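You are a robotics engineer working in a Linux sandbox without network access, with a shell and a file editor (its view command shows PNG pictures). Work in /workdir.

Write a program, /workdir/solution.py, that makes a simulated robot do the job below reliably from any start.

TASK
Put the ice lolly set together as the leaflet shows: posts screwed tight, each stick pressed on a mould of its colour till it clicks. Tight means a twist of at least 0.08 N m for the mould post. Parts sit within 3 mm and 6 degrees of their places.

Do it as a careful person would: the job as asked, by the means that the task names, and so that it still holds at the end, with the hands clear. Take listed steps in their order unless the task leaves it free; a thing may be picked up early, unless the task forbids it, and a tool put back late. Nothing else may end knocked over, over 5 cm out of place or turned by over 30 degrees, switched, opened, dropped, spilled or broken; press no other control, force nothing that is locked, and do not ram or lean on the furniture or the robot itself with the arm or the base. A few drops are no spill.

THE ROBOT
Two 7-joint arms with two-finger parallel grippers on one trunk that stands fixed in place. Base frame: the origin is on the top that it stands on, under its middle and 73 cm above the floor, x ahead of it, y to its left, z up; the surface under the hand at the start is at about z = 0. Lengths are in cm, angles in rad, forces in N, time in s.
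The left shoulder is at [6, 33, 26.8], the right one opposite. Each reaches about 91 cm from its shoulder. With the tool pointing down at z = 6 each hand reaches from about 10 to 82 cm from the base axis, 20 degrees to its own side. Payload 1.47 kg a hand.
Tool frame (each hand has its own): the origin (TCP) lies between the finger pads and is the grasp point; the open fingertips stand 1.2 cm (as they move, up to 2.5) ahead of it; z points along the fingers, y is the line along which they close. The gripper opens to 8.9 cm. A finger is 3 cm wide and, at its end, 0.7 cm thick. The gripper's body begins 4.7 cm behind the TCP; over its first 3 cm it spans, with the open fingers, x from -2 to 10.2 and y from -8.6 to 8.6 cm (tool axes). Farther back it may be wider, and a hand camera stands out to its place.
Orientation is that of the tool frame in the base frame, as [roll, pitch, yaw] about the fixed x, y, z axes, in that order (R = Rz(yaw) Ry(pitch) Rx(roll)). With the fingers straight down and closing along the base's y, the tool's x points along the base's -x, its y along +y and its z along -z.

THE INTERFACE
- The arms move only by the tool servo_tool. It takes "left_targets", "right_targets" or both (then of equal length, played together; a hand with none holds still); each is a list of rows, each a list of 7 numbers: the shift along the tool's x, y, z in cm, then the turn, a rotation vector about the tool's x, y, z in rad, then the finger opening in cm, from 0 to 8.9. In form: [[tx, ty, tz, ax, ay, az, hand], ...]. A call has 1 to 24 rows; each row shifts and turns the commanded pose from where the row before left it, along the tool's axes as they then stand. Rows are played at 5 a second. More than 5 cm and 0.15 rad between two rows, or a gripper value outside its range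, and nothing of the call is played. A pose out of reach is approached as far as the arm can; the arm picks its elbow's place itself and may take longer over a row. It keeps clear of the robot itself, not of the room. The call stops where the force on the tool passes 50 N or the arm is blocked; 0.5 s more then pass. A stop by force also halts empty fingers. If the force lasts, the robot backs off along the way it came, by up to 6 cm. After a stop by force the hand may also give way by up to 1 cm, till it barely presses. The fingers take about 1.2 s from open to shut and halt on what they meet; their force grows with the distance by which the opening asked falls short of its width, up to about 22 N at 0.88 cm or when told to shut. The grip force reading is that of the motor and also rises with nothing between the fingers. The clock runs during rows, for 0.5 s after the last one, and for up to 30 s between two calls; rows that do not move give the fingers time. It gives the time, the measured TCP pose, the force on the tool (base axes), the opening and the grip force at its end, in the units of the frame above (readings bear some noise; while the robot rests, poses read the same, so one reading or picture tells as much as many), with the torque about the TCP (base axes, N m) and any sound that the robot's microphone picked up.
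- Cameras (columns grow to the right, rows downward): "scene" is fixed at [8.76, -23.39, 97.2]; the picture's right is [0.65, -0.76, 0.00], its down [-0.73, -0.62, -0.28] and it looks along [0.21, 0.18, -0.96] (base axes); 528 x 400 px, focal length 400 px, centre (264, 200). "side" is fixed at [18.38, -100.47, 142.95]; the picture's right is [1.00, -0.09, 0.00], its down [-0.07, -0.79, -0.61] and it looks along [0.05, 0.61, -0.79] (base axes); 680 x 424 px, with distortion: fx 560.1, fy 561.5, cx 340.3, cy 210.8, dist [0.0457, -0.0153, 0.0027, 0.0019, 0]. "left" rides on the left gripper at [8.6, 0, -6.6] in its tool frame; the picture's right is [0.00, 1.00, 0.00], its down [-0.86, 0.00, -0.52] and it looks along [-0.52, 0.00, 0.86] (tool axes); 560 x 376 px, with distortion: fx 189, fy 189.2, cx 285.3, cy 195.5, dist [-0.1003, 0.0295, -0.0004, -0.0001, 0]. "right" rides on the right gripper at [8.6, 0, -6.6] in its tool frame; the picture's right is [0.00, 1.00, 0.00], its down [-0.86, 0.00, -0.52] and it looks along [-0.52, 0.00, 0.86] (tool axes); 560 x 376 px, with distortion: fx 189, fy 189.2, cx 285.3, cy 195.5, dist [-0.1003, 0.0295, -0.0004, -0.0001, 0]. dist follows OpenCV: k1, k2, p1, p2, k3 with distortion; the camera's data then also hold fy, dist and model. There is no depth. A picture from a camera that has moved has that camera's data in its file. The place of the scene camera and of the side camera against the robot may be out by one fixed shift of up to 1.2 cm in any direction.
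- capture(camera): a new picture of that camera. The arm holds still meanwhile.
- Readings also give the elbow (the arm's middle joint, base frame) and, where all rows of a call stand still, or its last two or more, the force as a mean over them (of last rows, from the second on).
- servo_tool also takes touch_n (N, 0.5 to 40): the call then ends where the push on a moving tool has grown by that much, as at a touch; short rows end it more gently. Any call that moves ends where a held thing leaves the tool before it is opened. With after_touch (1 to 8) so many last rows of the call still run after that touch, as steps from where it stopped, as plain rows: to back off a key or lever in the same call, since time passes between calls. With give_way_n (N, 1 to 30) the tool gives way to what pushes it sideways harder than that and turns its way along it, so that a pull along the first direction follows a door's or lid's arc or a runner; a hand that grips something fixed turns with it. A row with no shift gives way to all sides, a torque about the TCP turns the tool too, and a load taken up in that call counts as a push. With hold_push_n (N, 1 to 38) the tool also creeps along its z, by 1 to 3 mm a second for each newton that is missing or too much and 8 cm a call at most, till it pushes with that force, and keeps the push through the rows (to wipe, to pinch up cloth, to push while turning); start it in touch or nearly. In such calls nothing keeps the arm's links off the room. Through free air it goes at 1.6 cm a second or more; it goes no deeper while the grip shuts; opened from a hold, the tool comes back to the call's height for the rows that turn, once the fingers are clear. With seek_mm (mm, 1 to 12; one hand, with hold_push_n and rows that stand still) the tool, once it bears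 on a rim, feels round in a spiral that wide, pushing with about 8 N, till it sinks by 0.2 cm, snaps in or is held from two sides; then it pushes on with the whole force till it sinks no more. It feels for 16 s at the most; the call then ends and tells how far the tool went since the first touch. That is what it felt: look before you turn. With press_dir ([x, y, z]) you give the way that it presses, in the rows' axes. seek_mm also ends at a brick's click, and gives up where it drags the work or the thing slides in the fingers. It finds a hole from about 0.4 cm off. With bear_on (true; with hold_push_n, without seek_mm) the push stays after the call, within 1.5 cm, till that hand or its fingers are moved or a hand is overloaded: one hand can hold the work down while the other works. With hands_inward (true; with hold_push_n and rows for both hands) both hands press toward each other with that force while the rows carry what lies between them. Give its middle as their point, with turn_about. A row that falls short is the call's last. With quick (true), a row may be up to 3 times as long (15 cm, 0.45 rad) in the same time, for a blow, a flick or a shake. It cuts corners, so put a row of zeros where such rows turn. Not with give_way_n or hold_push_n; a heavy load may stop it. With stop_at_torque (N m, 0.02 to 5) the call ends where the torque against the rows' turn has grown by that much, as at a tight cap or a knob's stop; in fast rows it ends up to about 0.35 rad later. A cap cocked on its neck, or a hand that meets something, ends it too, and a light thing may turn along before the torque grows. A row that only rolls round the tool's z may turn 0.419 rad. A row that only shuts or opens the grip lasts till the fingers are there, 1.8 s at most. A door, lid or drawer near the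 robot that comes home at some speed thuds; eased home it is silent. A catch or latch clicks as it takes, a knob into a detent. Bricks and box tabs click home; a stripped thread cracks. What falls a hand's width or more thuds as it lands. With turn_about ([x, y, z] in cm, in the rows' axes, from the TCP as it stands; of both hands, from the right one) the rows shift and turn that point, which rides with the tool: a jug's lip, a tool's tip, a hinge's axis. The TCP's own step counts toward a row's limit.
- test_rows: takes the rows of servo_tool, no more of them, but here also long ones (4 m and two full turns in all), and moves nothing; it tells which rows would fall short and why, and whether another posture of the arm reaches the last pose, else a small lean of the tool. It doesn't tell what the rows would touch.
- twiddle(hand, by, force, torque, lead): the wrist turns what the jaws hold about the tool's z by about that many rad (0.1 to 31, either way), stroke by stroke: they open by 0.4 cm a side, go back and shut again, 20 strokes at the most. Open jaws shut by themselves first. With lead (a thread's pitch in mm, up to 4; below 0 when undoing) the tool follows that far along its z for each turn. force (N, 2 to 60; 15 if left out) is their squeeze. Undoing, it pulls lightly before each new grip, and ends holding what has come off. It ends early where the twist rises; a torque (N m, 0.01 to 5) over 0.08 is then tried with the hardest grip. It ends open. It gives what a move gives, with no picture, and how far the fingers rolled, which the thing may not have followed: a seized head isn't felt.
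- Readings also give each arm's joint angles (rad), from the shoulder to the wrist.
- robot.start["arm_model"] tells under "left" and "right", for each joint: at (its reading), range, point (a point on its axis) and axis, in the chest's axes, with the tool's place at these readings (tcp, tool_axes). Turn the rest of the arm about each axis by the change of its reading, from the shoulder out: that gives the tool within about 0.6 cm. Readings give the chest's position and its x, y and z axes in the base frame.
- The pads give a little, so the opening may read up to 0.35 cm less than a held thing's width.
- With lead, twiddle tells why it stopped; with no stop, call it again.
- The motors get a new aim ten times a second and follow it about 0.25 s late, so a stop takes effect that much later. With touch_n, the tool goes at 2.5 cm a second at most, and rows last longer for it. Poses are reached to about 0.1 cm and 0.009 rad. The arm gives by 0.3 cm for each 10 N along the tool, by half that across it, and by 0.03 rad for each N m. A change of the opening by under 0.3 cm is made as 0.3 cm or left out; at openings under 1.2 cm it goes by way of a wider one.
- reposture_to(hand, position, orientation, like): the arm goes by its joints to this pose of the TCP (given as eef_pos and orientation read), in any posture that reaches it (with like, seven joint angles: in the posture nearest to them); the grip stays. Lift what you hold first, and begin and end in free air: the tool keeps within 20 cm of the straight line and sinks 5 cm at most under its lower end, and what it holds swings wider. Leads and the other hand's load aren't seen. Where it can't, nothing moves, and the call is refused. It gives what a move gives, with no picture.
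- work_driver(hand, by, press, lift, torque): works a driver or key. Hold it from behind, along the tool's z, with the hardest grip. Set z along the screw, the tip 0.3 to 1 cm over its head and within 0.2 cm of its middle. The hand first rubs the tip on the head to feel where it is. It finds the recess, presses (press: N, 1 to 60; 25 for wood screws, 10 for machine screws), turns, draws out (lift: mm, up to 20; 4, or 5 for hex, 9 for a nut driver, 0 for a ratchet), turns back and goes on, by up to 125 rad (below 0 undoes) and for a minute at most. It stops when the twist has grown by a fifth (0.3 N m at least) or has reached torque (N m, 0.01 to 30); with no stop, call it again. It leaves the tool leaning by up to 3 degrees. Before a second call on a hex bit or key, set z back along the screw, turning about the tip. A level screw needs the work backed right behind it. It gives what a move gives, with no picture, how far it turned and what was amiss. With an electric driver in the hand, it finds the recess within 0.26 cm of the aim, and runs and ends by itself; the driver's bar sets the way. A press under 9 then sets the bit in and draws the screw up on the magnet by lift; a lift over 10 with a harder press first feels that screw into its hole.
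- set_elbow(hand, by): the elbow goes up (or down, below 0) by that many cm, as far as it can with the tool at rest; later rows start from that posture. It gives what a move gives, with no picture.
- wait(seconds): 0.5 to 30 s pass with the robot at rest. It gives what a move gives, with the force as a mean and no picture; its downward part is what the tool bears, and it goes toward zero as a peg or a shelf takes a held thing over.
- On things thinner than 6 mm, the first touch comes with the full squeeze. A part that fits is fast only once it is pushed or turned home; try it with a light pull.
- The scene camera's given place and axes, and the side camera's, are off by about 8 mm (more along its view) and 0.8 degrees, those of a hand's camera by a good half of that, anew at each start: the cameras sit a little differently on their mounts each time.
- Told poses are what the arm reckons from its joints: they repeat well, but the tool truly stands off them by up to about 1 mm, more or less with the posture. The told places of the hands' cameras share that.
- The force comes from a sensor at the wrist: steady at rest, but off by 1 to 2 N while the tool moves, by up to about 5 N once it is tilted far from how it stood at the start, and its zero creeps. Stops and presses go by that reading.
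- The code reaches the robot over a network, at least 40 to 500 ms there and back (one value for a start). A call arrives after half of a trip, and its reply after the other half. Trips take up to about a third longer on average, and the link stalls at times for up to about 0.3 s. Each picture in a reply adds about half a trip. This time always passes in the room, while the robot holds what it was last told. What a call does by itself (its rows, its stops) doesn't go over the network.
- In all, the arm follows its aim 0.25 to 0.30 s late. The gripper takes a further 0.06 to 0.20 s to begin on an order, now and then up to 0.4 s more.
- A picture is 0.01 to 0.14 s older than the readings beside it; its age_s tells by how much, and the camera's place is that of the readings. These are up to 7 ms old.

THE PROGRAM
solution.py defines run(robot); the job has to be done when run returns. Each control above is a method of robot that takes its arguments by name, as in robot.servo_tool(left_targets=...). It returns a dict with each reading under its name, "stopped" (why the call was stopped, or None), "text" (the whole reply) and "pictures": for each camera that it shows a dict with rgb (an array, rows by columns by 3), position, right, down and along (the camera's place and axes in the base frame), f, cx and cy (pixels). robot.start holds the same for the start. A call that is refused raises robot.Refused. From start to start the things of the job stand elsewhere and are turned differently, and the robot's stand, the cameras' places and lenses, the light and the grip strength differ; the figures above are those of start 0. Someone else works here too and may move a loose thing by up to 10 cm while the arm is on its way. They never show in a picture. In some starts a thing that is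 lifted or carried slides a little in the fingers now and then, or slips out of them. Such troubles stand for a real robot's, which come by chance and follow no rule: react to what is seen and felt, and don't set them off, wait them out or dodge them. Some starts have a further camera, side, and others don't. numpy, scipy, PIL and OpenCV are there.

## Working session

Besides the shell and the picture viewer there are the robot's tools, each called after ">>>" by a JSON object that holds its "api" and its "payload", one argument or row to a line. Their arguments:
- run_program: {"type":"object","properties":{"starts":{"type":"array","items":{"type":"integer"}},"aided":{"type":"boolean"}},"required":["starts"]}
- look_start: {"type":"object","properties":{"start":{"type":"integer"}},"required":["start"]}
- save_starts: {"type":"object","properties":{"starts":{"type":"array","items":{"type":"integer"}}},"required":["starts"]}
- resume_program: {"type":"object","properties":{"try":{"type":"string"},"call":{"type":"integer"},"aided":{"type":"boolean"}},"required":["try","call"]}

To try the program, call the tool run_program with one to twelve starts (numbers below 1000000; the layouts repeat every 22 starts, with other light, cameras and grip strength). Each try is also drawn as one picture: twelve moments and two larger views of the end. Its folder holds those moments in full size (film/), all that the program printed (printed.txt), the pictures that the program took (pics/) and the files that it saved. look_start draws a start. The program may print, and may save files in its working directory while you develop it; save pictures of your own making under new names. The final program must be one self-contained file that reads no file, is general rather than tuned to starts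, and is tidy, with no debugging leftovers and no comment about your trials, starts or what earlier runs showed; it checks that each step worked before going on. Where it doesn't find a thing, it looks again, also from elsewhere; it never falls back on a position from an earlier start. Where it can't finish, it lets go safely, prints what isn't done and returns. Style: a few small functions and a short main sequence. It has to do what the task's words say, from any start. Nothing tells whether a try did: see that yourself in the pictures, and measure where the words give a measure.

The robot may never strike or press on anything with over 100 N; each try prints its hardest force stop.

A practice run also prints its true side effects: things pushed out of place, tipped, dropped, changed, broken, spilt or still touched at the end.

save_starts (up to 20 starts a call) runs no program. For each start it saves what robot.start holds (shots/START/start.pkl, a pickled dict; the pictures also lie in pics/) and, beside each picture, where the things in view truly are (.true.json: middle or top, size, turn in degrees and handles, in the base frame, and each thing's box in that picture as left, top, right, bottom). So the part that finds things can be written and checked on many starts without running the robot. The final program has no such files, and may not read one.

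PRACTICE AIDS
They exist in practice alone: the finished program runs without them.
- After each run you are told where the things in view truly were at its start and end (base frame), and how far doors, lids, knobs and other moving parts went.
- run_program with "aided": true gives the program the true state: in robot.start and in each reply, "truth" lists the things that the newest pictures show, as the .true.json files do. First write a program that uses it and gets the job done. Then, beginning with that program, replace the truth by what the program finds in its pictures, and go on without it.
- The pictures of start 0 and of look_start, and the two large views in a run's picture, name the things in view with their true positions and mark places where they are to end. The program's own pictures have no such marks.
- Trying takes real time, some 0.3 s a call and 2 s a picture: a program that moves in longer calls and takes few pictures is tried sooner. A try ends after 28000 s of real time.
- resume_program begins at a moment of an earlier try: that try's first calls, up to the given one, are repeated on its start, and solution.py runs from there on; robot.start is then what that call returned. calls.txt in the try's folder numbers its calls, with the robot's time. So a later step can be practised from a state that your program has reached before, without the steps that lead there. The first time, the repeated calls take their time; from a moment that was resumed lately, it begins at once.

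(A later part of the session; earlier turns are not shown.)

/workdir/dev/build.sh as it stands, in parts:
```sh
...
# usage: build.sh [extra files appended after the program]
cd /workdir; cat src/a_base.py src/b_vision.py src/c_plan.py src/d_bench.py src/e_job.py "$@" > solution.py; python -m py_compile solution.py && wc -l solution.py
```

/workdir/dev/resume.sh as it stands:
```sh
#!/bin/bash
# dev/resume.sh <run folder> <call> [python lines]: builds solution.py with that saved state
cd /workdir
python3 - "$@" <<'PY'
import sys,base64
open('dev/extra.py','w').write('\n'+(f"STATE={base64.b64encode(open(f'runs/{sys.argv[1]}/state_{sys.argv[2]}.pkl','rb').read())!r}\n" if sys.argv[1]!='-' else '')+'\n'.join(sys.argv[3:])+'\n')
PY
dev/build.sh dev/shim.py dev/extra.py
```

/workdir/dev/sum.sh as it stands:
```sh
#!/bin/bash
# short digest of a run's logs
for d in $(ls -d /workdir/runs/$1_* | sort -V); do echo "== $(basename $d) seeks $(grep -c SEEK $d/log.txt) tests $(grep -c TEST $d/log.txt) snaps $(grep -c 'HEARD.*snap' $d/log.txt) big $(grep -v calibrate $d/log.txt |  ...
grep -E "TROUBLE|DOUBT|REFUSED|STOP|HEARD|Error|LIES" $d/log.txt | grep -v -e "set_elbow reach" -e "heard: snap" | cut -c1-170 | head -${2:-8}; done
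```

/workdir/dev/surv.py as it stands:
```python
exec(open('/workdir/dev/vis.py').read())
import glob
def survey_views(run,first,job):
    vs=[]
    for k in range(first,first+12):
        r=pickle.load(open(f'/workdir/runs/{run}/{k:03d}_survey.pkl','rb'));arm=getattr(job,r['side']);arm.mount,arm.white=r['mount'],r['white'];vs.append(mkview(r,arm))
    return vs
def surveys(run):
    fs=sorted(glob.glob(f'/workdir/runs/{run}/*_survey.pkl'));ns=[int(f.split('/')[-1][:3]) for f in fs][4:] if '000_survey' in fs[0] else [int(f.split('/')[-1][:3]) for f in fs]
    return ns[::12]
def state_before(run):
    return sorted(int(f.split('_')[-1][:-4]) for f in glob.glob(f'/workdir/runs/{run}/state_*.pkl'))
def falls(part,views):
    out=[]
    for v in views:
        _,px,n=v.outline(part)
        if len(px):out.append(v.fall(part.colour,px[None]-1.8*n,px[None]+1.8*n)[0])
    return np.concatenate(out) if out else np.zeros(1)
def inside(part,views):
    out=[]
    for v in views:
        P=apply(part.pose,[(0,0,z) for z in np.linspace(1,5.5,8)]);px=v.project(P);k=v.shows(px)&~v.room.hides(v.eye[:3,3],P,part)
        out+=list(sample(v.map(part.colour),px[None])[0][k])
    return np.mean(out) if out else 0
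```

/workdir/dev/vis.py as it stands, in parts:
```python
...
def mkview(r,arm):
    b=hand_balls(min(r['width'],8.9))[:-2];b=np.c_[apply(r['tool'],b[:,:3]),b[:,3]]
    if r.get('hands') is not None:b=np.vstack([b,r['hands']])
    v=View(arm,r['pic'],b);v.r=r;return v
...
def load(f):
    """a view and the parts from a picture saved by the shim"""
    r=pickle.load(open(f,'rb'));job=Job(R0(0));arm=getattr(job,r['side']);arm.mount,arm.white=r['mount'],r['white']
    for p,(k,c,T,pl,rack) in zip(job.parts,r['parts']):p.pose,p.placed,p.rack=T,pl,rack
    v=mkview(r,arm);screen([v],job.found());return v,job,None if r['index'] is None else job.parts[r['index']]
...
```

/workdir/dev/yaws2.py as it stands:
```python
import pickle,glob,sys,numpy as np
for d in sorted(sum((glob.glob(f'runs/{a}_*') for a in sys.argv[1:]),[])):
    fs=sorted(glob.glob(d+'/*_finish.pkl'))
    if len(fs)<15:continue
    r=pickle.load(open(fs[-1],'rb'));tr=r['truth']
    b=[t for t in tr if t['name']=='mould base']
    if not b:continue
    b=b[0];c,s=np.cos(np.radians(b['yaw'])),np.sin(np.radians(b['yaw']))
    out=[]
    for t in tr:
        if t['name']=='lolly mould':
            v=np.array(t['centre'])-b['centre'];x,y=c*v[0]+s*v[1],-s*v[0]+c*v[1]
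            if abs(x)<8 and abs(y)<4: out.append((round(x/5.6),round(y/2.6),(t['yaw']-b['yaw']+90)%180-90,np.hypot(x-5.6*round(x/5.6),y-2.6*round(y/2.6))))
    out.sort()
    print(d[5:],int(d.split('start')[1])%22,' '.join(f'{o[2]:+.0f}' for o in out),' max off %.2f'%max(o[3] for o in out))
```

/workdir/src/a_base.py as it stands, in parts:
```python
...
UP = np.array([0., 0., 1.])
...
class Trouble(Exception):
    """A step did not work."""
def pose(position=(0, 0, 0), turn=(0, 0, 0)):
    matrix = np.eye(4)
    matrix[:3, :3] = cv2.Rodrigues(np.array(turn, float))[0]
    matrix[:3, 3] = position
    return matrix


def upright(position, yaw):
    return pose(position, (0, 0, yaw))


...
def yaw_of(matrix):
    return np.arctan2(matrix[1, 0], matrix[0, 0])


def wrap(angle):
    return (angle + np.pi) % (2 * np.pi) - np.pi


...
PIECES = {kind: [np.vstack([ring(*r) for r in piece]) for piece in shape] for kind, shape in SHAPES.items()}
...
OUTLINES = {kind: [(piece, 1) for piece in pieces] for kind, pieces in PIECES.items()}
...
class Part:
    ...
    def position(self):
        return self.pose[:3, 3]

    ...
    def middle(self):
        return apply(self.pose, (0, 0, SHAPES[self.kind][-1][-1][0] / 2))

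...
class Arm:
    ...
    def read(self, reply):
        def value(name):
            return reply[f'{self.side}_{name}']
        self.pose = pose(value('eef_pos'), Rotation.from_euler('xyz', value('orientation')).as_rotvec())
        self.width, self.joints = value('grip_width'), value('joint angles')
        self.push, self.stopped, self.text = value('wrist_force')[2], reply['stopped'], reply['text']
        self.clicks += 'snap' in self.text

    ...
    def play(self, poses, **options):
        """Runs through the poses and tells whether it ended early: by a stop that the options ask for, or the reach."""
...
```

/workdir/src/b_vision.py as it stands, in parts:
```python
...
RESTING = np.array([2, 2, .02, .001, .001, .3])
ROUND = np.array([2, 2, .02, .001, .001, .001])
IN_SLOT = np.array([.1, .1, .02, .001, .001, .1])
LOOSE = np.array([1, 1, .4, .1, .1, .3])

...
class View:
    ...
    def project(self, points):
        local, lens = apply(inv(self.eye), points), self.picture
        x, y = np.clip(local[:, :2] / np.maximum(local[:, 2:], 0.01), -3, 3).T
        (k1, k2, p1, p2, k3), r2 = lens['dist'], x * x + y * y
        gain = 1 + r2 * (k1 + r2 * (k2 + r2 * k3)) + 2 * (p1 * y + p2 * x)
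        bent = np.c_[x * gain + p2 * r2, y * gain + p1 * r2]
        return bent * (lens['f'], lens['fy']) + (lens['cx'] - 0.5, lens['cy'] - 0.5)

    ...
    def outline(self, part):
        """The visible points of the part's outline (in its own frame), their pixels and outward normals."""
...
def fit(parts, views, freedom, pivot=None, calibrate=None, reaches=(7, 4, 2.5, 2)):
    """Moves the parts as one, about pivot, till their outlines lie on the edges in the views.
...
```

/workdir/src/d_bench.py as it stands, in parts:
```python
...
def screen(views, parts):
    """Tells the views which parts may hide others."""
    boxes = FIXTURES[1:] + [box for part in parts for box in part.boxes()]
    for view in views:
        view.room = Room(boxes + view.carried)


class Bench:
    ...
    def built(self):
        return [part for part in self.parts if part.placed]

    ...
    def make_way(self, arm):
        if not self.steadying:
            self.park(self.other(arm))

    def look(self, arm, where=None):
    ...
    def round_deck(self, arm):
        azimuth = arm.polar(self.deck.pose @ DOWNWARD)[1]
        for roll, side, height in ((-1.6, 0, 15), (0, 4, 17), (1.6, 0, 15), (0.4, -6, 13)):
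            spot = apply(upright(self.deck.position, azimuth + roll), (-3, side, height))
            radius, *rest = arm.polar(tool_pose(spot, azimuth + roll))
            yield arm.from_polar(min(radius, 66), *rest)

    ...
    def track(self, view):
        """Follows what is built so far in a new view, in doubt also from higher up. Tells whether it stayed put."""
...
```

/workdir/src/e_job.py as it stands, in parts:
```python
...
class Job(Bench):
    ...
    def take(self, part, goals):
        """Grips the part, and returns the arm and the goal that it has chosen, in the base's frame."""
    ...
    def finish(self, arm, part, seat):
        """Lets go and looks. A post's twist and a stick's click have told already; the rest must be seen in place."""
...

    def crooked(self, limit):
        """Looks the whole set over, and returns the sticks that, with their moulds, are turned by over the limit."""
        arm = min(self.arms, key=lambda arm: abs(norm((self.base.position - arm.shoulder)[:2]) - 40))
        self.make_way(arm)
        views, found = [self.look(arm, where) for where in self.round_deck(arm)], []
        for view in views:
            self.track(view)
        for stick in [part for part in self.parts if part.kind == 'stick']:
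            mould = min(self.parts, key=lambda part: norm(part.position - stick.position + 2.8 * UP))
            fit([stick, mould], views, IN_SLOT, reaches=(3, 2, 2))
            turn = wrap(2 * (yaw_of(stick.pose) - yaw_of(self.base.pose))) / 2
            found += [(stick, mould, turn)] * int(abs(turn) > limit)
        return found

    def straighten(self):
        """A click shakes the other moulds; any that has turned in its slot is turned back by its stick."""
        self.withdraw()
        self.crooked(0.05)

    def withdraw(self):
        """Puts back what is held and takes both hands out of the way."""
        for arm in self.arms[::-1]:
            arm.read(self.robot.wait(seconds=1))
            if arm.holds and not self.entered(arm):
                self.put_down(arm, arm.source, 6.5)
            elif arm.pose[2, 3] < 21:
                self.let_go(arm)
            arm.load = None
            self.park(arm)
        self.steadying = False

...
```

```bash
cd /workdir; tail -14 runs/066_start121/log.txt; ls runs/066_start121/*.pkl; cat > dev/s16.py <<'E'
exec(open('/workdir/dev/surv.py').read())
def load_crooked(d,k=0):
    fs=sorted(glob.glob(d+'/*_crooked.pkl'))[4*k:4*k+4]
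    v,job,_=load(fs[-1]);views=[mkview(pickle.load(open(f,'rb')),v.arm) for f in fs];screen(views,job.parts)
    for v in views:job.track(v)
    return job,views
if __name__=='__main__':
    job,views=load_crooked(sys.argv[1])
    ims=[]
    for v in views:
        sc=4;size=80;c=v.project(job.deck.middle[None]+[0,0,2])[0].round().astype(int);x0,y0=np.clip(c-size,0,[560-2*size,376-2*size])
        im=(255*(v.picture['rgb'][y0:y0+2*size,x0:x0+2*size]/255.)**.7).astype(np.uint8);im=cv2.resize(im,None,fx=sc,fy=sc,interpolation=cv2.INTER_CUBIC)
        for p in job.parts:
            if p.kind in('stick','mould'):
                for q in v.outline(p)[1]:cv2.circle(im,tuple(((q-[x0,y0]+.5)*sc).astype(int).tolist()),1,(0,255,255) if p.kind=='stick' else (0,255,0),-1)
        ims.append(im)
    cv2.imwrite('/workdir/v/crooked.png',np.vstack([np.hstack(ims[:2]),np.hstack(ims[2:])])[...,::-1])
E
python dev/s16.py runs/066_start121
```

```text
   fit track 7 q 0.61 d 0.04 e [-0.02, -0.08, -0.1, -0.17, 0.0]
   lower 2.1 False [-0.01, -0.0, 4.28] 0.1 
   HEARD 616.1 heard: snap
   lower 5.18 True [0.06, 0.1, 0.18] 0.1 
   pressed [0.06, 0.1, 0.18] 0.1
   fit track 8 q 0.59 d 0.0 e [-0.05, -0.1, -0.1, -0.16, 0.0]
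    reposture_to right [-0.927, -0.323, -0.017, 1.988, -0.007, 1.48, 1.602]
    reposture_to left [-0.934, -0.328, -0.014, 1.995, -0.003, 1.473, 1.602]
   fit track 12 q 0.6 d 0.06 e [0.07, -0.18, -0.07, -0.33, 0.0]
   fit track 12 q 0.58 d 0.11 e [0.12, -0.17, -0.08, -0.35, 0.0]
   fit track 12 q 0.62 d 0.05 e [0.13, -0.17, -0.09, -0.36, 0.0]
   fit track 12 q 0.62 d 0.03 e [0.15, -0.17, -0.09, -0.36, 0.0]
  CROOKED 2 +1.1(+0,+0) +5.9(+7,+7) +2.6(+5,+4) +0.3(+0,+0) -6.1(-6,-5) -0.6(+0,+0)
END 675.6 cpu 4.67 []
runs/066_start121/000_approach.pkl
runs/066_start121/001_line_up.pkl
runs/066_start121/002_finish.pkl
runs/066_start121/003_approach.pkl
runs/066_start121/004_line_up.pkl
runs/066_start121/005_finish.pkl
runs/066_start121/006_approach.pkl
runs/066_start121/007_line_up.pkl
runs/066_start121/008_finish.pkl
runs/066_start121/009_crooked.pkl
runs/066_start121/010_crooked.pkl
runs/066_start121/011_crooked.pkl
runs/066_start121/012_crooked.pkl
runs/066_start121/state_0.pkl
runs/066_start121/state_20.pkl
runs/066_start121/state_40.pkl
```

View /workdir/v/crooked.png

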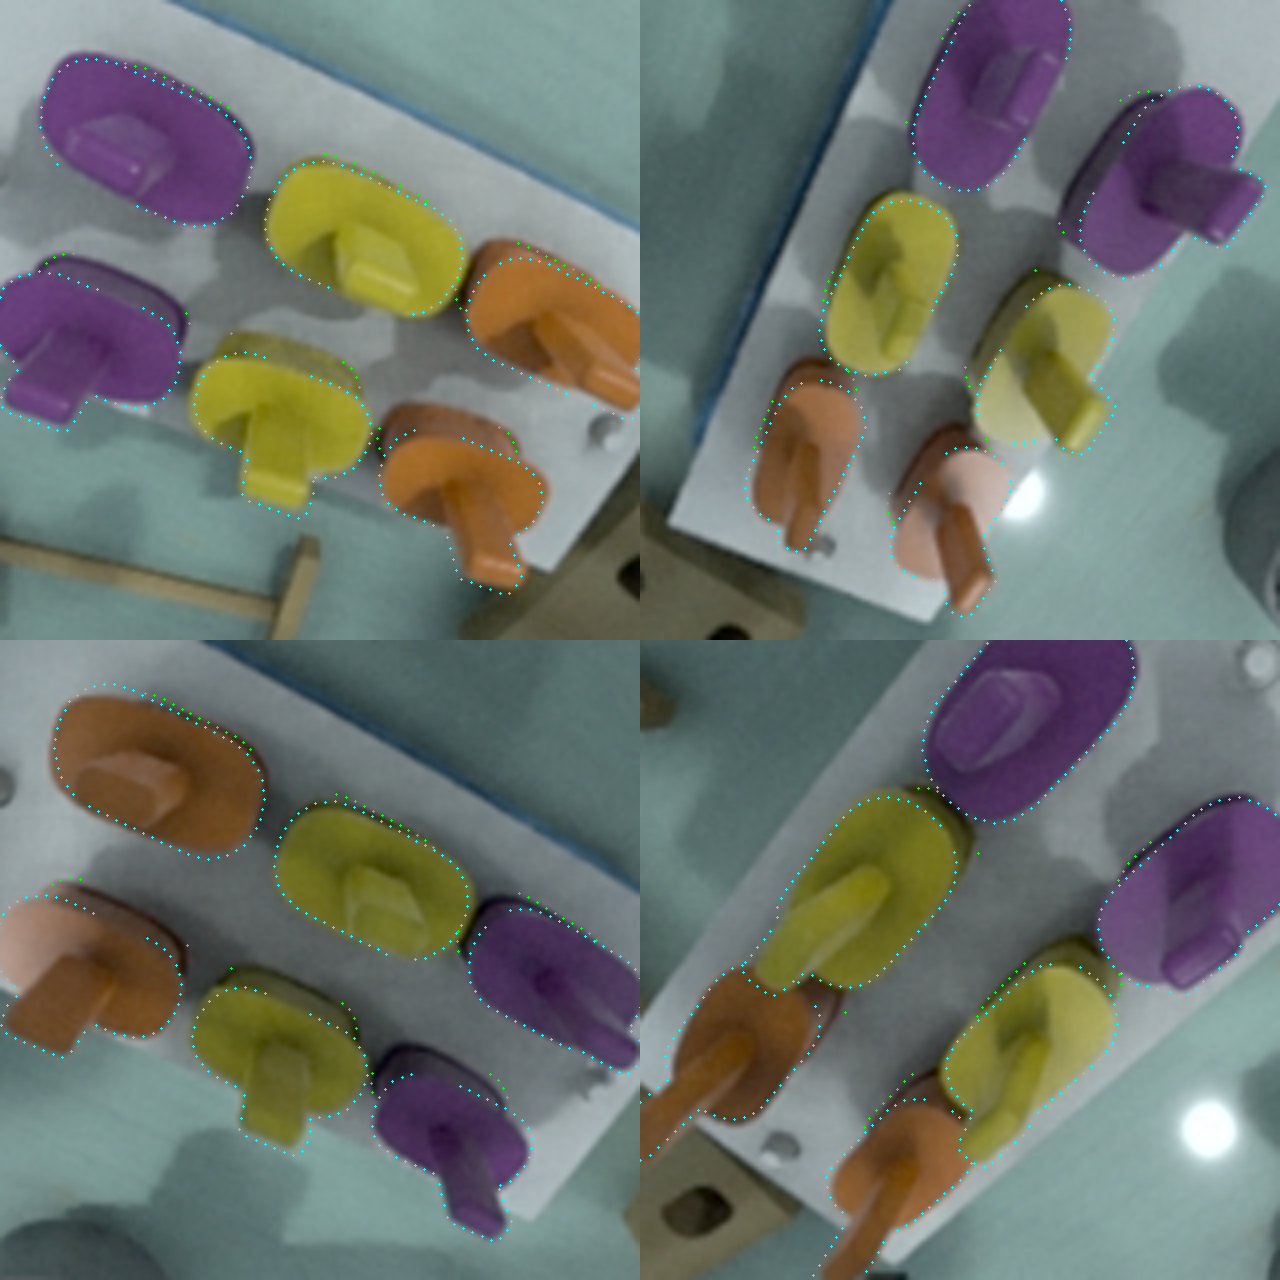

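```bash
cd /workdir; python - <<'E'
p='src/e_job.py';s=open(p).read()
a=s.index('    def crooked(');b=s.index('    def withdraw(')
s=s[:a]+'''    def crooked(self, limit):
        """Looks the whole set over, and returns each stick that is turned by over the limit, with its proper pose."""
        arm = min(self.arms, key=lambda arm: abs(norm((self.base.position - arm.shoulder)[:2]) - 40))
        self.make_way(arm)
        views, found = [self.look(arm, where) for where in self.round_deck(arm)], []
        for view in views:
            self.track(view)
        for stick in [part for part in self.parts if part.kind == 'stick']:
            fit([stick], views, IN_SLOT, reaches=(4, 3, 3, 2, 2))
            turn = wrap(2 * (yaw_of(stick.pose) - yaw_of(self.base.pose))) / 2
            if abs(turn) > limit:
                found.append((stick, stick.pose @ upright((0, 0, 0), -turn)))
        return found

    def straighten(self):
        """A click shakes the other moulds; any that has turned in its slot is turned back by its stick."""
        self.withdraw()
        for limit in (0.05, 0.07):
            if not (crooked := self.crooked(limit)):
                return
            for stick, proper in crooked:
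                arm, seat = self.take(stick, [proper])
                arm.play([self.base.pose @ seat @ inv(arm.held)] * 3)
                self.finish(arm, stick, seat)
        raise Trouble('a mould stays turned in its slot')

'''+s[b:]
open(p,'w').write(s)
E
dev/resume.sh 063_start121 356 "TWIST=[.13,-.07,-.12]"
```

```text
1450 solution.py
```

>>> {"api": "resume_program", "payload": {
  "try": "063_start121",
  "call": 356,
  "aided": true
}}

```text
start 121: the program ran to its end; ended at 716 s after 120 calls; force stops 0; side effects: none; picture: runs/067_start121/film.png
truly, at the start (base frame, cm): mould base middle [22.1, -0.4, 1.0], turned -89.0 degrees; mould deck middle [41.3, -2.5, 2.2], turned -79.0 degrees; lolly mould middle [23.4, 19.2, 4.8], turned -99.0 degrees; lolly mould middle [30.7, 27.2, 4.8], turned -99.0 degrees; lolly mould middle [24.8, 28.1, 4.8], turned -99.0 degrees; lolly mould middle [35.2, 17.4, 4.8], turned -99.0 degrees; lolly mould middle [36.6, 26.3, 4.8], turned -99.0 degrees; lolly mould middle [29.3, 18.3, 4.8], turned -99.0 degrees; mould post middle [47.4, 13.4, 3.7], turned 79.0 degrees; mould post middle [42.1, -20.0, 3.7], turned 121.0 degrees; lolly stick middle [32.6, -21.8, 5.9], turned -79.0 degrees; lolly stick middle [28.5, -31.7, 5.9], turned -79.0 degrees; lolly stick middle [34.4, -30.6, 5.9], turned -79.0 degrees; lolly stick middle [20.9, -24.0, 5.9], turned -79.0 degrees; lolly stick middle [22.6, -32.9, 5.9], turned -79.0 degrees; lolly stick middle [26.8, -22.9, 5.9], turned -79.0 degrees
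truly, at the end (base frame, cm): mould base middle [24.0, -0.8, 1.0], turned -87.0 degrees; mould deck middle [24.0, -0.9, 7.2], turned -87.0 degrees; lolly mould middle [26.4, 4.8, 5.6], turned -87.0 degrees; lolly mould middle [21.0, 4.6, 5.6], turned -86.0 degrees; lolly mould middle [26.6, -0.7, 5.6], turned -83.0 degrees; lolly mould middle [21.5, -1.1, 5.6], turned -86.0 degrees; lolly mould middle [21.7, -6.6, 5.6], turned -88.0 degrees; lolly mould middle [27.0, -6.4, 5.6], turned -86.0 degrees; mould post middle [23.4, 9.1, 4.5], turned 52.0 degrees; mould post middle [24.6, -10.7, 4.5], turned 155.0 degrees; lolly stick middle [26.3, 4.8, 9.3], turned -87.0 degrees; lolly stick middle [21.0, 4.5, 9.3], turned -86.0 degrees; lolly stick middle [26.6, -0.8, 9.3], turned -83.0 degrees; lolly stick middle [21.5, -1.0, 9.3], turned 94.0 degrees; lolly stick middle [27.0, -6.4, 9.3], turned -86.0 degrees; lolly stick middle [21.7, -6.6, 9.3], turned -88.0 degrees
```

```bash
cd /workdir; tail -34 runs/067_start121/log.txt
```

```text
t 590.8 stick call 40
  plan orange stick right 0.8 [29.06, 0.4, 9.62, -1.85, 0.0, -0.0] [42.99, 1.08, 12.96, -2.6, -0.0, 0.0]
   fit approach 6 q 0.7 d 0.69 e [0.05, 0.06, -0.0, 0.72, 0.0]
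   gripped 0.82
   fit regard 7 q 0.33 d 0.08 e [0.01, 0.02, 0.09, 0.14, 0.0]
   fit track 7 q 0.61 d 0.02 e [-0.03, -0.06, -0.12, -0.01, 0.0]
   lower 2.1 False [0.01, -0.03, 4.17] 0.4 
   HEARD 616.8 heard: snap
   lower 5.07 True [-0.01, -0.06, 0.0] 1.1 
   pressed [-0.01, -0.06, 0.0] 1.1
   fit track 8 q 0.58 d 0.01 e [-0.08, -0.08, -0.12, 0.02, 0.0]
    reposture_to right [-0.929, -0.328, -0.016, 1.995, -0.007, 1.471, 1.607]
    reposture_to left [-0.929, -0.328, -0.014, 1.995, -0.007, 1.473, 1.611]
   fit track 12 q 0.61 d 0.07 e [0.09, -0.17, -0.08, -0.12, 0.0]
   fit track 12 q 0.6 d 0.09 e [0.13, -0.15, -0.07, -0.15, 0.0]
   fit track 12 q 0.64 d 0.04 e [0.14, -0.14, -0.07, -0.17, 0.0]
   fit track 12 q 0.61 d 0.03 e [0.15, -0.14, -0.08, -0.17, 0.0]
  CROOKED 2 +2.4(+1,+0) +5.3(+7,+7) +2.0(+4,+4) +1.3(+0,+1) -7.2(-7,-7) -0.0(+1,+1)
    set_elbow left [0.44, -0.354, 0.768, 2.381, 0.281, 1.04, 0.346]
   STOP 665.6 set_elbow reach
  plan orange stick left 0.8 [34.76, -0.95, 13.01, -0.48, 0.0, -0.0] [34.76, -0.95, 13.01, -0.57, 0.0, -0.0]
   fit approach 13 q 0.61 d 0.24 e [0.09, -0.19, -0.02, -0.36, 0.0]
   gripped 0.82
   fit track 14 q 0.68 d 0.01 e [0.14, -0.14, -0.07, -0.27, 0.0]
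  plan purple stick left 0.8 [42.8, -1.19, 12.99, -0.45, 0.0, -0.0] [42.8, -1.19, 12.98, -0.33, 0.0, -0.0]
   fit approach 15 q 0.63 d 0.21 BIG [0.18, -0.27, -0.04, -0.7, 0.0]
   gripped 0.82
   fit track 16 q 0.68 d 0.0 BIG [0.22, -0.26, -0.06, 0.12, 0.0]
   fit track 20 q 0.66 d 0.03 BIG [0.18, -0.18, -0.06, 0.28, 0.0]
   fit track 20 q 0.66 d 0.05 BIG [0.19, -0.16, -0.07, 0.21, 0.0]
   fit track 20 q 0.64 d 0.01 e [0.18, -0.15, -0.06, 0.19, 0.0]
   fit track 20 q 0.66 d 0.02 BIG [0.22, -0.15, -0.04, 0.2, 0.0]
  CROOKED 0 +2.0(+1,+1) -0.0(+0,+0) +2.0(+4,+4) +1.3(+1,+1) -0.7(-1,-1) -0.3(+1,+1)
END 715.6 cpu 7.02 []
```

```bash
cd /workdir; cat > dev/s17.py <<'E'
exec(open('/workdir/dev/s16.py').read().split('if __name__')[0])
OUTLINES['lolly'] = [(piece - 2.8 * UP, 1) for piece in PIECES['mould'][1:]] + OUTLINES['stick'][1:]
def variant(job,views,lolly,cal,reaches,free):
    arm=views[0].arm;m0=arm.mount;saved=[p.pose for p in job.parts]
    if cal:fit(job.built(),views,RESTING,calibrate=arm,reaches=(4,3,2))
    tr=views[-1].r['truth'];b=[t for t in tr if t['name']=='mould base'][0];out=[]
    for p in job.parts:
        if p.kind!='stick':continue
        true=np.mean([(min([t for t in tr if t['name']==n],key=lambda t:norm(p.position[:2]-t['centre'][:2]))['yaw']-b['yaw']+90)%180-90 for n in('lolly stick','lolly mould')])
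        q=Part('lolly',p.colour,p.pose) if lolly else p
        screen(views,[o for o in job.parts if not lolly or norm((o.position-p.position)[:2])>1])
        fit([q],views,np.array(free),pivot=pose(p.middle),reaches=reaches)
        out.append((np.degrees(wrap(2*(yaw_of(q.pose)-yaw_of(job.base.pose)))/2),true))
    arm.mount=m0
    for p,w in zip(job.parts,saved):p.pose=w
    screen(views,job.parts)
    return out
sets=[load_crooked(d) for a in sys.argv[1:] for d in sorted(glob.glob(f'/workdir/runs/{a}_*')) if glob.glob(d+'/*_crooked.pkl')]
F=[.1,.1,.02,.001,.001,.1]
for v in [(0,0,(4,3,3,2,2),F),(0,1,(4,3,3,2,2),F),(1,0,(4,3,3,2,2),F),(1,1,(4,3,3,2,2),F),(1,0,(7,4,2.5,2),RESTING),(1,1,(7,4,2.5,2),RESTING),(1,0,(5,4,4),RESTING),(1,0,(5,4,4),[1,1,.1,.02,.02,.3]),(1,1,(5,4,4),[1,1,.1,.02,.02,.3])]:
    o=np.array(sum((variant(j,vs,*v) for j,vs in sets),[]));e=o[:,0]-o[:,1]
    print(v[:3],list(v[3])[:4],'rms %.2f max %.1f'%(np.sqrt((e**2).mean()),abs(e).max()),e.round(1)[:12])
E
python dev/s17.py 066 067
```

```text
(0, 0, (4, 3, 3, 2, 2)) [0.1, 0.1, 0.02, 0.001] rms 1.40 max 2.2 [ 1.5 -1.5 -2.   0.6 -0.4 -0.6  2.  -1.9 -2.2  0.8 -0.1 -1. ]
(0, 1, (4, 3, 3, 2, 2)) [0.1, 0.1, 0.02, 0.001] rms 1.53 max 2.6 [ 1.7 -1.8 -2.2  0.9  0.2 -0.4  2.  -1.9 -2.6  0.9  0.1 -1.2]
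(1, 0, (4, 3, 3, 2, 2)) [0.1, 0.1, 0.02, 0.001] rms 0.87 max 1.4 [ 1.1 -1.  -0.1  1.4 -0.  -0.   0.8 -1.3 -1.   1.2 -0.2 -0.6]
(1, 1, (4, 3, 3, 2, 2)) [0.1, 0.1, 0.02, 0.001] rms 1.04 max 1.6 [ 1.  -1.4 -0.7  1.6  0.4  0.1  1.  -1.4 -1.1  1.5 -0.3 -0.6]
(1, 0, (7, 4, 2.5, 2)) [np.float64(2.0), np.float64(2.0), np.float64(0.02), np.float64(0.001)] rms 0.81 max 1.3 [ 1.1 -0.7 -0.2  1.3 -0.2  0.   0.8 -1.1 -0.8  1.2 -0.5 -0.6]
(1, 1, (7, 4, 2.5, 2)) [np.float64(2.0), np.float64(2.0), np.float64(0.02), np.float64(0.001)] rms 0.94 max 1.5 [ 1.1 -1.  -0.7  1.4  0.1  0.1  1.  -1.1 -1.   1.5 -0.6 -0.6]
(1, 0, (5, 4, 4)) [np.float64(2.0), np.float64(2.0), np.float64(0.02), np.float64(0.001)] rms 0.84 max 1.3 [ 1.3 -0.8 -0.3  1.1 -0.6  0.1  1.1 -0.9 -0.7  1.2 -0.8 -0.3]
(1, 0, (5, 4, 4)) [1, 1, 0.1, 0.02] rms 0.93 max 1.6 [ 1.6 -0.8  0.1  1.2 -0.6  0.3  1.1 -0.9 -0.2  1.6 -0.8 -0.2]
(1, 1, (5, 4, 4)) [1, 1, 0.1, 0.02] rms 0.88 max 1.6 [ 1.2 -0.9  0.1  1.1 -0.6  0.3  1.2 -0.8 -0.3  1.6 -0.7 -0.2]
```

```bash
cd /workdir; python - <<'E'
p='src/e_job.py';s=open(p).read()
s=s.replace('''        for view in views:
            self.track(view)
        for stick in [part for part in self.parts if part.kind == 'stick']:
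            fit([stick], views, IN_SLOT, reaches=(4, 3, 3, 2, 2))
''','''        self.track(views[-1])
        fit(self.parts, views, RESTING, calibrate=arm, reaches=(4, 3, 2))
        for stick in [part for part in self.parts if part.kind == 'stick']:
            fit([stick], views, RESTING)
''')
open(p,'w').write(s)
p='src/b_vision.py';s=open(p).read()
s=s.replace('''IN_SLOT = np.array([.1, .1, .02, .001, .001, .1])
''','')
open(p,'w').write(s)
E
dev/resume.sh - - "TWIST=[.1,0,-.07,0,.05,-.12]"
```

```text
1448 solution.py
```

>>> {"api": "run_program", "payload": {
  "starts": [156,165,148,144,152],
  "aided": true
}}

```text
start 156: the program ran to its end; ended at 746 s after 506 calls; force stops 0; side effects: none; picture: runs/068_start156/film.png
truly, at the start (base frame, cm): mould base middle [22.7, -0.8, 1.0], turned -87.0 degrees; mould deck middle [39.0, -1.4, 2.2], turned -102.0 degrees; lolly mould middle [24.0, 23.2, 4.8], turned -97.0 degrees; lolly mould middle [31.0, 31.4, 4.8], turned -97.0 degrees; lolly mould middle [25.0, 32.2, 4.8], turned -97.0 degrees; lolly mould middle [35.9, 21.8, 4.8], turned -97.0 degrees; lolly mould middle [37.0, 30.7, 4.8], turned -97.0 degrees; lolly mould middle [29.9, 22.5, 4.8], turned -97.0 degrees; mould post middle [42.2, 15.1, 3.7], turned 124.0 degrees; mould post middle [47.3, -19.0, 3.7], turned 70.0 degrees; lolly stick middle [34.5, -22.0, 5.9], turned -103.0 degrees; lolly stick middle [26.6, -29.3, 5.9], turned -103.0 degrees; lolly stick middle [32.4, -30.7, 5.9], turned -103.0 degrees; lolly stick middle [22.9, -19.2, 5.9], turned -103.0 degrees; lolly stick middle [20.8, -27.9, 5.9], turned -103.0 degrees; lolly stick middle [28.7, -20.6, 5.9], turned -103.0 degrees
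truly, at the end (base frame, cm): mould base middle [23.6, -0.9, 1.0], turned -89.0 degrees; mould deck middle [23.6, -0.9, 7.2], turned -88.0 degrees; lolly mould middle [25.9, 4.7, 5.6], turned -89.0 degrees; lolly mould middle [20.8, 4.5, 5.6], turned -88.0 degrees; lolly mould middle [26.2, -0.9, 5.6], turned -88.0 degrees; lolly mould middle [21.0, -0.9, 5.6], turned -87.0 degrees; lolly mould middle [21.1, -6.6, 5.6], turned -88.0 degrees; lolly mould middle [26.4, -6.5, 5.6], turned -88.0 degrees; mould post middle [23.3, 9.0, 4.5], turned 132.0 degrees; mould post middle [23.8, -10.8, 4.5], turned 100.0 degrees; lolly stick middle [25.9, 4.8, 9.4], turned -89.0 degrees; lolly stick middle [20.8, 4.7, 9.3], turned -88.0 degrees; lolly stick middle [21.0, -1.1, 9.3], turned -87.0 degrees; lolly stick middle [26.2, -0.8, 9.3], turned -88.0 degrees; lolly stick middle [26.4, -6.4, 9.3], turned -87.0 degrees; lolly stick middle [21.1, -6.6, 9.3], turned -88.0 degrees

start 165: the program ran to its end; ended at 757 s after 526 calls; force stops 0; side effects: none; picture: runs/068_start165/film.png
truly, at the start (base frame, cm): mould base middle [22.1, -0.4, 1.0], turned -89.0 degrees; mould deck middle [41.3, -2.5, 2.2], turned -79.0 degrees; lolly mould middle [23.4, 19.2, 4.8], turned -99.0 degrees; lolly mould middle [30.7, 27.2, 4.8], turned -99.0 degrees; lolly mould middle [24.8, 28.1, 4.8], turned -99.0 degrees; lolly mould middle [35.2, 17.4, 4.8], turned -99.0 degrees; lolly mould middle [36.6, 26.3, 4.8], turned -99.0 degrees; lolly mould middle [29.3, 18.3, 4.8], turned -99.0 degrees; mould post middle [47.4, 13.4, 3.7], turned 79.0 degrees; mould post middle [42.1, -20.0, 3.7], turned 121.0 degrees; lolly stick middle [32.6, -21.8, 5.9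], turned -79.0 degrees; lolly stick middle [28.5, -31.7, 5.9], turned -79.0 degrees; lolly stick middle [34.4, -30.6, 5.9], turned -79.0 degrees; lolly stick middle [20.9, -24.0, 5.9], turned -79.0 degrees; lolly stick middle [22.6, -32.9, 5.9], turned -79.0 degrees; lolly stick middle [26.8, -22.9, 5.9], turned -79.0 degrees
truly, at the end (base frame, cm): mould base middle [22.3, -0.5, 1.0], turned -81.0 degrees; mould deck middle [22.4, -0.5, 7.2], turned -81.0 degrees; lolly mould middle [24.0, 5.3, 5.6], turned -80.0 degrees; lolly mould middle [18.8, 4.6, 5.6], turned -83.0 degrees; lolly mould middle [24.9, -0.1, 5.6], turned -81.0 degrees; lolly mould middle [19.8, -1.0, 5.6], turned -83.0 degrees; lolly mould middle [20.8, -6.6, 5.6], turned -81.0 degrees; lolly mould middle [25.8, -5.5, 5.6], turned -81.0 degrees; mould post middle [20.7, 9.3, 4.5], turned 58.0 degrees; mould post middle [23.9, -10.2, 4.5], turned 169.0 degrees; lolly stick middle [18.8, 4.6, 9.3], turned -81.0 degrees; lolly stick middle [24.0, 5.4, 9.3], turned -80.0 degrees; lolly stick middle [19.8, -0.9, 9.3], turned -83.0 degrees; lolly stick middle [24.9, 0.0, 9.3], turned -80.0 degrees; lolly stick middle [25.8, -5.6, 9.3], turned -81.0 degrees; lolly stick middle [20.8, -6.5, 9.3], turned -80.0 degrees

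start 148: the program ran to its end; ended at 781 s after 515 calls; force stops 0; side effects: none; picture: runs/068_start148/film.png
truly, at the start (base frame, cm): mould base middle [21.8, -10.2, 1.0], turned -82.0 degrees; mould deck middle [38.3, -9.5, 2.2], turned -94.0 degrees; lolly mould middle [13.7, 11.6, 4.8], turned -87.0 degrees; lolly mould middle [19.2, 20.9, 4.8], turned -87.0 degrees; lolly mould middle [13.2, 20.5, 4.8], turned -87.0 degrees; lolly mould middle [25.7, 12.2, 4.8], turned -87.0 degrees; lolly mould middle [25.2, 21.2, 4.8], turned -87.0 degrees; lolly mould middle [19.7, 11.9, 4.8], turned -87.0 degrees; mould post middle [46.4, 8.7, 3.7], turned 109.0 degrees; mould post middle [43.2, -32.5, 3.7], turned 94.0 degrees; lolly stick middle [30.3, -29.1, 5.9], turned -77.0 degrees; lolly stick middle [26.4, -39.2, 5.9], turned -77.0 degrees; lolly stick middle [32.2, -37.9, 5.9], turned -77.0 degrees; lolly stick middle [18.6, -31.7, 5.9], turned -77.0 degrees; lolly stick middle [20.5, -40.5, 5.9], turned -77.0 degrees; lolly stick middle [24.4, -30.4, 5.9], turned -77.0 degrees
truly, at the end (base frame, cm): mould base middle [24.2, -9.6, 1.0], turned -85.0 degrees; mould deck middle [24.2, -9.7, 7.2], turned -84.0 degrees; lolly mould middle [21.1, -4.4, 5.6], turned -87.0 degrees; lolly mould middle [26.4, -4.0, 5.6], turned -84.0 degrees; lolly mould middle [26.8, -9.4, 5.6], turned -85.0 degrees; lolly mould middle [21.7, -9.8, 5.6], turned -85.0 degrees; lolly mould middle [27.5, -15.1, 5.6], turned -84.0 degrees; lolly mould middle [22.2, -15.6, 5.6], turned -83.0 degrees; mould post middle [23.3, 0.2, 4.5], turned 93.0 degrees; mould post middle [25.2, -19.5, 4.5], turned 128.0 degrees; lolly stick middle [21.1, -4.3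, 9.3], turned -87.0 degrees; lolly stick middle [26.4, -3.8, 9.3], turned -84.0 degrees; lolly stick middle [21.7, -9.8, 9.3], turned -85.0 degrees; lolly stick middle [26.8, -9.4, 9.3], turned -85.0 degrees; lolly stick middle [27.5, -15.0, 9.3], turned -84.0 degrees; lolly stick middle [22.2, -15.6, 9.3], turned -82.0 degrees

start 144: the program ran to its end; ended at 820 s after 504 calls; force stops 0; side effects: none; picture: runs/068_start144/film.png
truly, at the start (base frame, cm): mould base middle [23.2, -33.7, 1.0], turned -60.0 degrees; mould deck middle [41.5, -29.2, 2.2], turned -92.0 degrees; lolly mould middle [15.6, -6.2, 4.8], turned -99.0 degrees; lolly mould middle [23.0, 1.7, 4.8], turned -99.0 degrees; lolly mould middle [17.0, 2.6, 4.8], turned -99.0 degrees; lolly mould middle [27.4, -8.2, 4.8], turned -99.0 degrees; lolly mould middle [28.9, 0.7, 4.8], turned -99.0 degrees; lolly mould middle [21.5, -7.2, 4.8], turned -99.0 degrees; mould post middle [43.9, -14.0, 3.7], turned 89.0 degrees; mould post middle [41.6, -46.2, 3.7], turned 59.0 degrees; lolly stick middle [23.1, -53.7, 5.9], turned -84.0 degrees; lolly stick middle [18.1, -63.2, 5.9], turned -84.0 degrees; lolly stick middle [24.0, -62.6, 5.9], turned -84.0 degrees; lolly stick middle [11.2, -54.9, 5.9], turned -84.0 degrees; lolly stick middle [12.1, -63.8, 5.9], turned -84.0 degrees; lolly stick middle [17.1, -54.3, 5.9], turned -84.0 degrees
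truly, at the end (base frame, cm): mould base middle [26.6, -32.4, 1.0], turned -69.0 degrees; mould deck middle [26.6, -32.3, 7.2], turned -69.0 degrees; lolly mould middle [27.0, -26.1, 5.6], turned -71.0 degrees; lolly mould middle [22.3, -28.1, 5.6], turned -69.0 degrees; lolly mould middle [29.0, -31.3, 5.6], turned 111.0 degrees; lolly mould middle [24.2, -33.4, 5.6], turned -69.0 degrees; lolly mould middle [30.9, -36.6, 5.6], turned 110.0 degrees; lolly mould middle [26.2, -38.6, 5.6], turned 111.0 degrees; mould post middle [23.1, -23.2, 4.5], turned 102.0 degrees; mould post middle [30.1, -41.6, 4.5], turned 87.0 degrees; lolly stick middle [22.3, -28.0, 9.3], turned -70.0 degrees; lolly stick middle [26.9, -26.0, 9.3], turned -71.0 degrees; lolly stick middle [28.9, -31.2, 9.3], turned -70.0 degrees; lolly stick middle [24.2, -33.4, 9.3], turned -70.0 degrees; lolly stick middle [30.9, -36.5, 9.3], turned -69.0 degrees; lolly stick middle [26.2, -38.5, 9.3], turned -69.0 degrees

start 152: the program ran to its end; ended at 927 s after 579 calls; force stops 0; side effects: none; picture: runs/068_start152/film.png
truly, at the start (base frame, cm): mould base middle [23.9, 2.8, 1.0], turned -120.0 degrees; mould deck middle [43.4, -1.5, 2.2], turned -94.0 degrees; lolly mould middle [16.4, 23.5, 4.8], turned -92.0 degrees; lolly mould middle [22.7, 32.3, 4.8], turned -92.0 degrees; lolly mould middle [16.7, 32.5, 4.8], turned -92.0 degrees; lolly mould middle [28.4, 23.1, 4.8], turned -92.0 degrees; lolly mould middle [28.7, 32.1, 4.8], turned -92.0 degrees; lolly mould middle [22.4, 23.3, 4.8], turned -92.0 degrees; mould post middle [40.8, 13.8, 3.7], turned 53.0 degrees; mould post middle [48.3, -18.6, 3.7], turned 76.0 degrees; lolly stick middle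 [29.3, -23.3, 5.9], turned -58.0 degrees; lolly stick middle [29.0, -34.1, 5.9], turned -58.0 degrees; lolly stick middle [34.1, -31.0, 5.9], turned -58.0 degrees; lolly stick middle [19.1, -29.7, 5.9], turned -58.0 degrees; lolly stick middle [23.9, -37.3, 5.9], turned -58.0 degrees; lolly stick middle [24.2, -26.5, 5.9], turned -58.0 degrees
truly, at the end (base frame, cm): mould base middle [19.5, 8.4, 1.0], turned -155.0 degrees; mould deck middle [19.4, 8.4, 7.2], turned 25.0 degrees; lolly mould middle [25.6, 8.4, 5.6], turned -155.0 degrees; lolly mould middle [23.2, 13.2, 5.6], turned -156.0 degrees; lolly mould middle [20.3, 6.1, 5.6], turned -155.0 degrees; lolly mould middle [18.3, 10.9, 5.6], turned -155.0 degrees; lolly mould middle [15.4, 3.6, 5.6], turned -153.0 degrees; lolly mould middle [13.2, 8.3, 5.6], turned -153.0 degrees; mould post middle [28.4, 12.6, 4.5], turned 17.0 degrees; mould post middle [10.5, 4.2, 4.5], turned 162.0 degrees; lolly stick middle [23.3, 13.2, 9.3], turned 24.0 degrees; lolly stick middle [25.7, 8.4, 9.3], turned 25.0 degrees; lolly stick middle [18.3, 10.9, 9.3], turned 25.0 degrees; lolly stick middle [20.4, 6.1, 9.3], turned 25.0 degrees; lolly stick middle [15.4, 3.7, 9.3], turned 25.0 degrees; lolly stick middle [13.2, 8.4, 9.3], turned 28.0 degrees
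```

```bash
cd /workdir; dev/sum.sh 068; grep -E 'SLIDE|steady|CROOKED' runs/068*/log.txt | cut -c10-; python dev/yaws2.py 068
```

```text
== 068_start144 seeks 0 tests 0 snaps 6 big 1 screwed 18.83,18.94 END 819.7 cpu 19.0 []
== 068_start148 seeks 1 tests 0 snaps 6 big 7 screwed 18.78,18.9 END 781.4 cpu 30.1 []
   STOP 308.3 servo_tool stopped in row 9 (left hand): the held thing left the tool; the commanded pose is now the measured one
   TROUBLE 308.3 the yellow mould has slipped ['enter', 'lower', 'play', 'servo']
   DOUBT 73 e [0.05, -0.1, -0.04, 1.07, 0.0]
== 068_start152 seeks 1 tests 0 snaps 6 big 4 screwed 19.61,18.74 END 926.7 cpu 19.41 []
   DOUBT 19 e [0.05, 0.08, -0.04, 0.04, 0.0]
   DOUBT 22 BIG [0.13, 0.24, -0.03, 0.33, 0.0]
== 068_start156 seeks 1 tests 0 snaps 6 big 2 screwed 18.87,18.84 END 746.1 cpu 19.74 []
   DOUBT 21 e [0.09, -0.01, 0.02, 0.12, 0.0]
   DOUBT 62 e [-0.08, -0.13, -0.03, -0.23, 0.0]
   DOUBT 64 e [0.08, 0.08, -0.03, 0.08, 0.0]
== 068_start165 seeks 1 tests 0 snaps 6 big 0 screwed 18.82,18.8 END 757.4 cpu 20.91 []
   DOUBT 21 e [0.09, 0.02, 0.01, -0.04, 0.0]
   DOUBT 23 e [0.06, 0.09, -0.04, 0.16, 0.0]
   DOUBT 63 e [0.14, 0.11, -0.03, 0.2, 0.0]
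   DOUBT 65 e [0.14, 0.09, -0.03, 0.2, 0.0]
start144/log.txt:  SLIDE [23.01, -33.73, 0.01] 120.06 -> [25.51, -31.73] 102.87
start144/log.txt:  SLIDE [24.99, -32.21, 0.03] 109.34 -> [25.99, -32.21] 103.61
start144/log.txt:  SLIDE [25.85, -32.19, 0.04] 105.38 -> [25.85, -32.19] 102.51
start144/log.txt:   steady [58.32, -1.28, 9.32, -3.08, -0.84, -0.31] 4.5 [0.983, 0.538, 0.421, 2.381, 0.372, -0.695, 2.766]
start144/log.txt:  CROOKED 3 -0.4(-2,-1) +5.4(+4,+4) +9.2(+7,+8) -2.9(-3,-3) +1.7(+1,+0) -0.3(+1,+1)
start144/log.txt:  CROOKED 0 +0.1(-2,-2) +0.7(-1,+0) +0.4(-1,+0) +0.2(-1,+0) +1.1(+0,-1) -0.9(+0,+0)
start148/log.txt:  SLIDE [21.72, -10.46, 0.0] 98.12 -> [22.22, -10.46] 89.52
start148/log.txt:  SLIDE [22.31, -10.14, 0.01] 93.63 -> [22.81, -10.14] 90.77
start148/log.txt:   steady [36.72, -1.09, 9.32, 2.75, -0.9, -0.08] 6.9 [0.693, -0.237, 0.283, 2.889, 2.232, 0.567, 0.545]
start148/log.txt:  CROOKED 1 -1.0(+1,+1) -1.4(-2,-2) +4.9(+7,+7) -1.3(+0,+0) -1.1(+1,+1) +1.4(+3,+2)
start148/log.txt:  CROOKED 0 -1.2(+1,+1) -1.3(-2,-2) -2.2(+0,+0) -1.3(+0,+0) -1.6(+1,+1) +1.4(+3,+2)
start152/log.txt:  SLIDE [23.96, 2.9, 0.02] 59.61 -> [23.96, 2.9] 59.61
start152/log.txt:   steady [29.92, -0.72, 9.26, 1.15, -0.38, 0.81] 11.4 [0.106, 0.208, 0.197, 2.354, 0.536, 1.351, 0.417]
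start152/log.txt:  CROOKED 3 +0.0(+0,+0) -2.9(-2,-2) +5.2(+6,+6) -3.1(-3,-3) +2.6(+4,+3) +0.1(+0,+3)
start152/log.txt:  CROOKED 0 +0.0(+0,+0) -1.1(-1,-1) -0.5(+0,+0) +0.1(+0,+0) +2.0(+3,+2) +0.1(+0,+2)
start156/log.txt:  SLIDE [22.64, -0.75, 0.01] 92.89 -> [22.64, -0.75] 81.43
start156/log.txt:  SLIDE [22.51, -0.87, 0.02] 91.44 -> [23.01, -0.87] 82.85
start156/log.txt:  SLIDE [22.57, -0.78, 0.03] 91.16 -> [23.07, -0.78] 82.56
start156/log.txt:   steady [29.57, -0.95, 9.31, 2.27, -0.87, 0.23] 9.2 [0.55, -0.323, -0.105, 2.979, 1.354, 0.869, 0.63]
start156/log.txt:  CROOKED 1 +6.5(+7,+7) +1.5(+1,+0) -0.9(+0,+0) +1.4(+1,+1) -0.3(+0,+1) -0.0(+2,+1)
start156/log.txt:  CROOKED 0 +0.5(+0,+0) +0.8(+1,+1) +0.2(+1,+1) +1.1(+2,+2) -0.5(+1,+1) -0.3(+2,+1)
start165/log.txt:  SLIDE [22.17, -0.3, 0.01] 90.73 -> [22.67, -0.3] 82.13
start165/log.txt:  SLIDE [22.32, -0.31, 0.02] 90.61 -> [22.82, -0.31] 82.02
start165/log.txt:  SLIDE [22.34, -0.22, 0.03] 90.49 -> [22.84, -0.22] 81.9
start165/log.txt:   steady [28.03, -1.02, 9.29, 2.48, -0.72, 0.08] 10.2 [1.447, -1.218, -1.71, 3.131, -1.395, 0.534, 2.683]
start165/log.txt:  CROOKED 3 +3.4(+4,+5) +8.0(+7,+5) -2.5(-2,-2) -0.0(+1,+0) -0.1(+1,+0) -4.5(-3,-3)
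start165/log.txt:  CROOKED 0 +0.4(+1,+1) +1.3(+0,-2) -3.4(-2,-2) +0.5(+1,+0) +0.5(+1,+0) -1.8(+0,+0)
068_start144 12 +0 -2 +0 +0 +0 -1  max off 0.17
068_start148 16 -2 +1 +0 +0 +2 +1  max off 0.27
068_start152 20 -1 +0 +0 +0 +2 +2  max off 0.30
068_start156 2 +1 +0 +2 +1 +1 +1  max off 0.21
068_start165 11 -2 +1 -2 +0 +0 +0  max off 0.25
```

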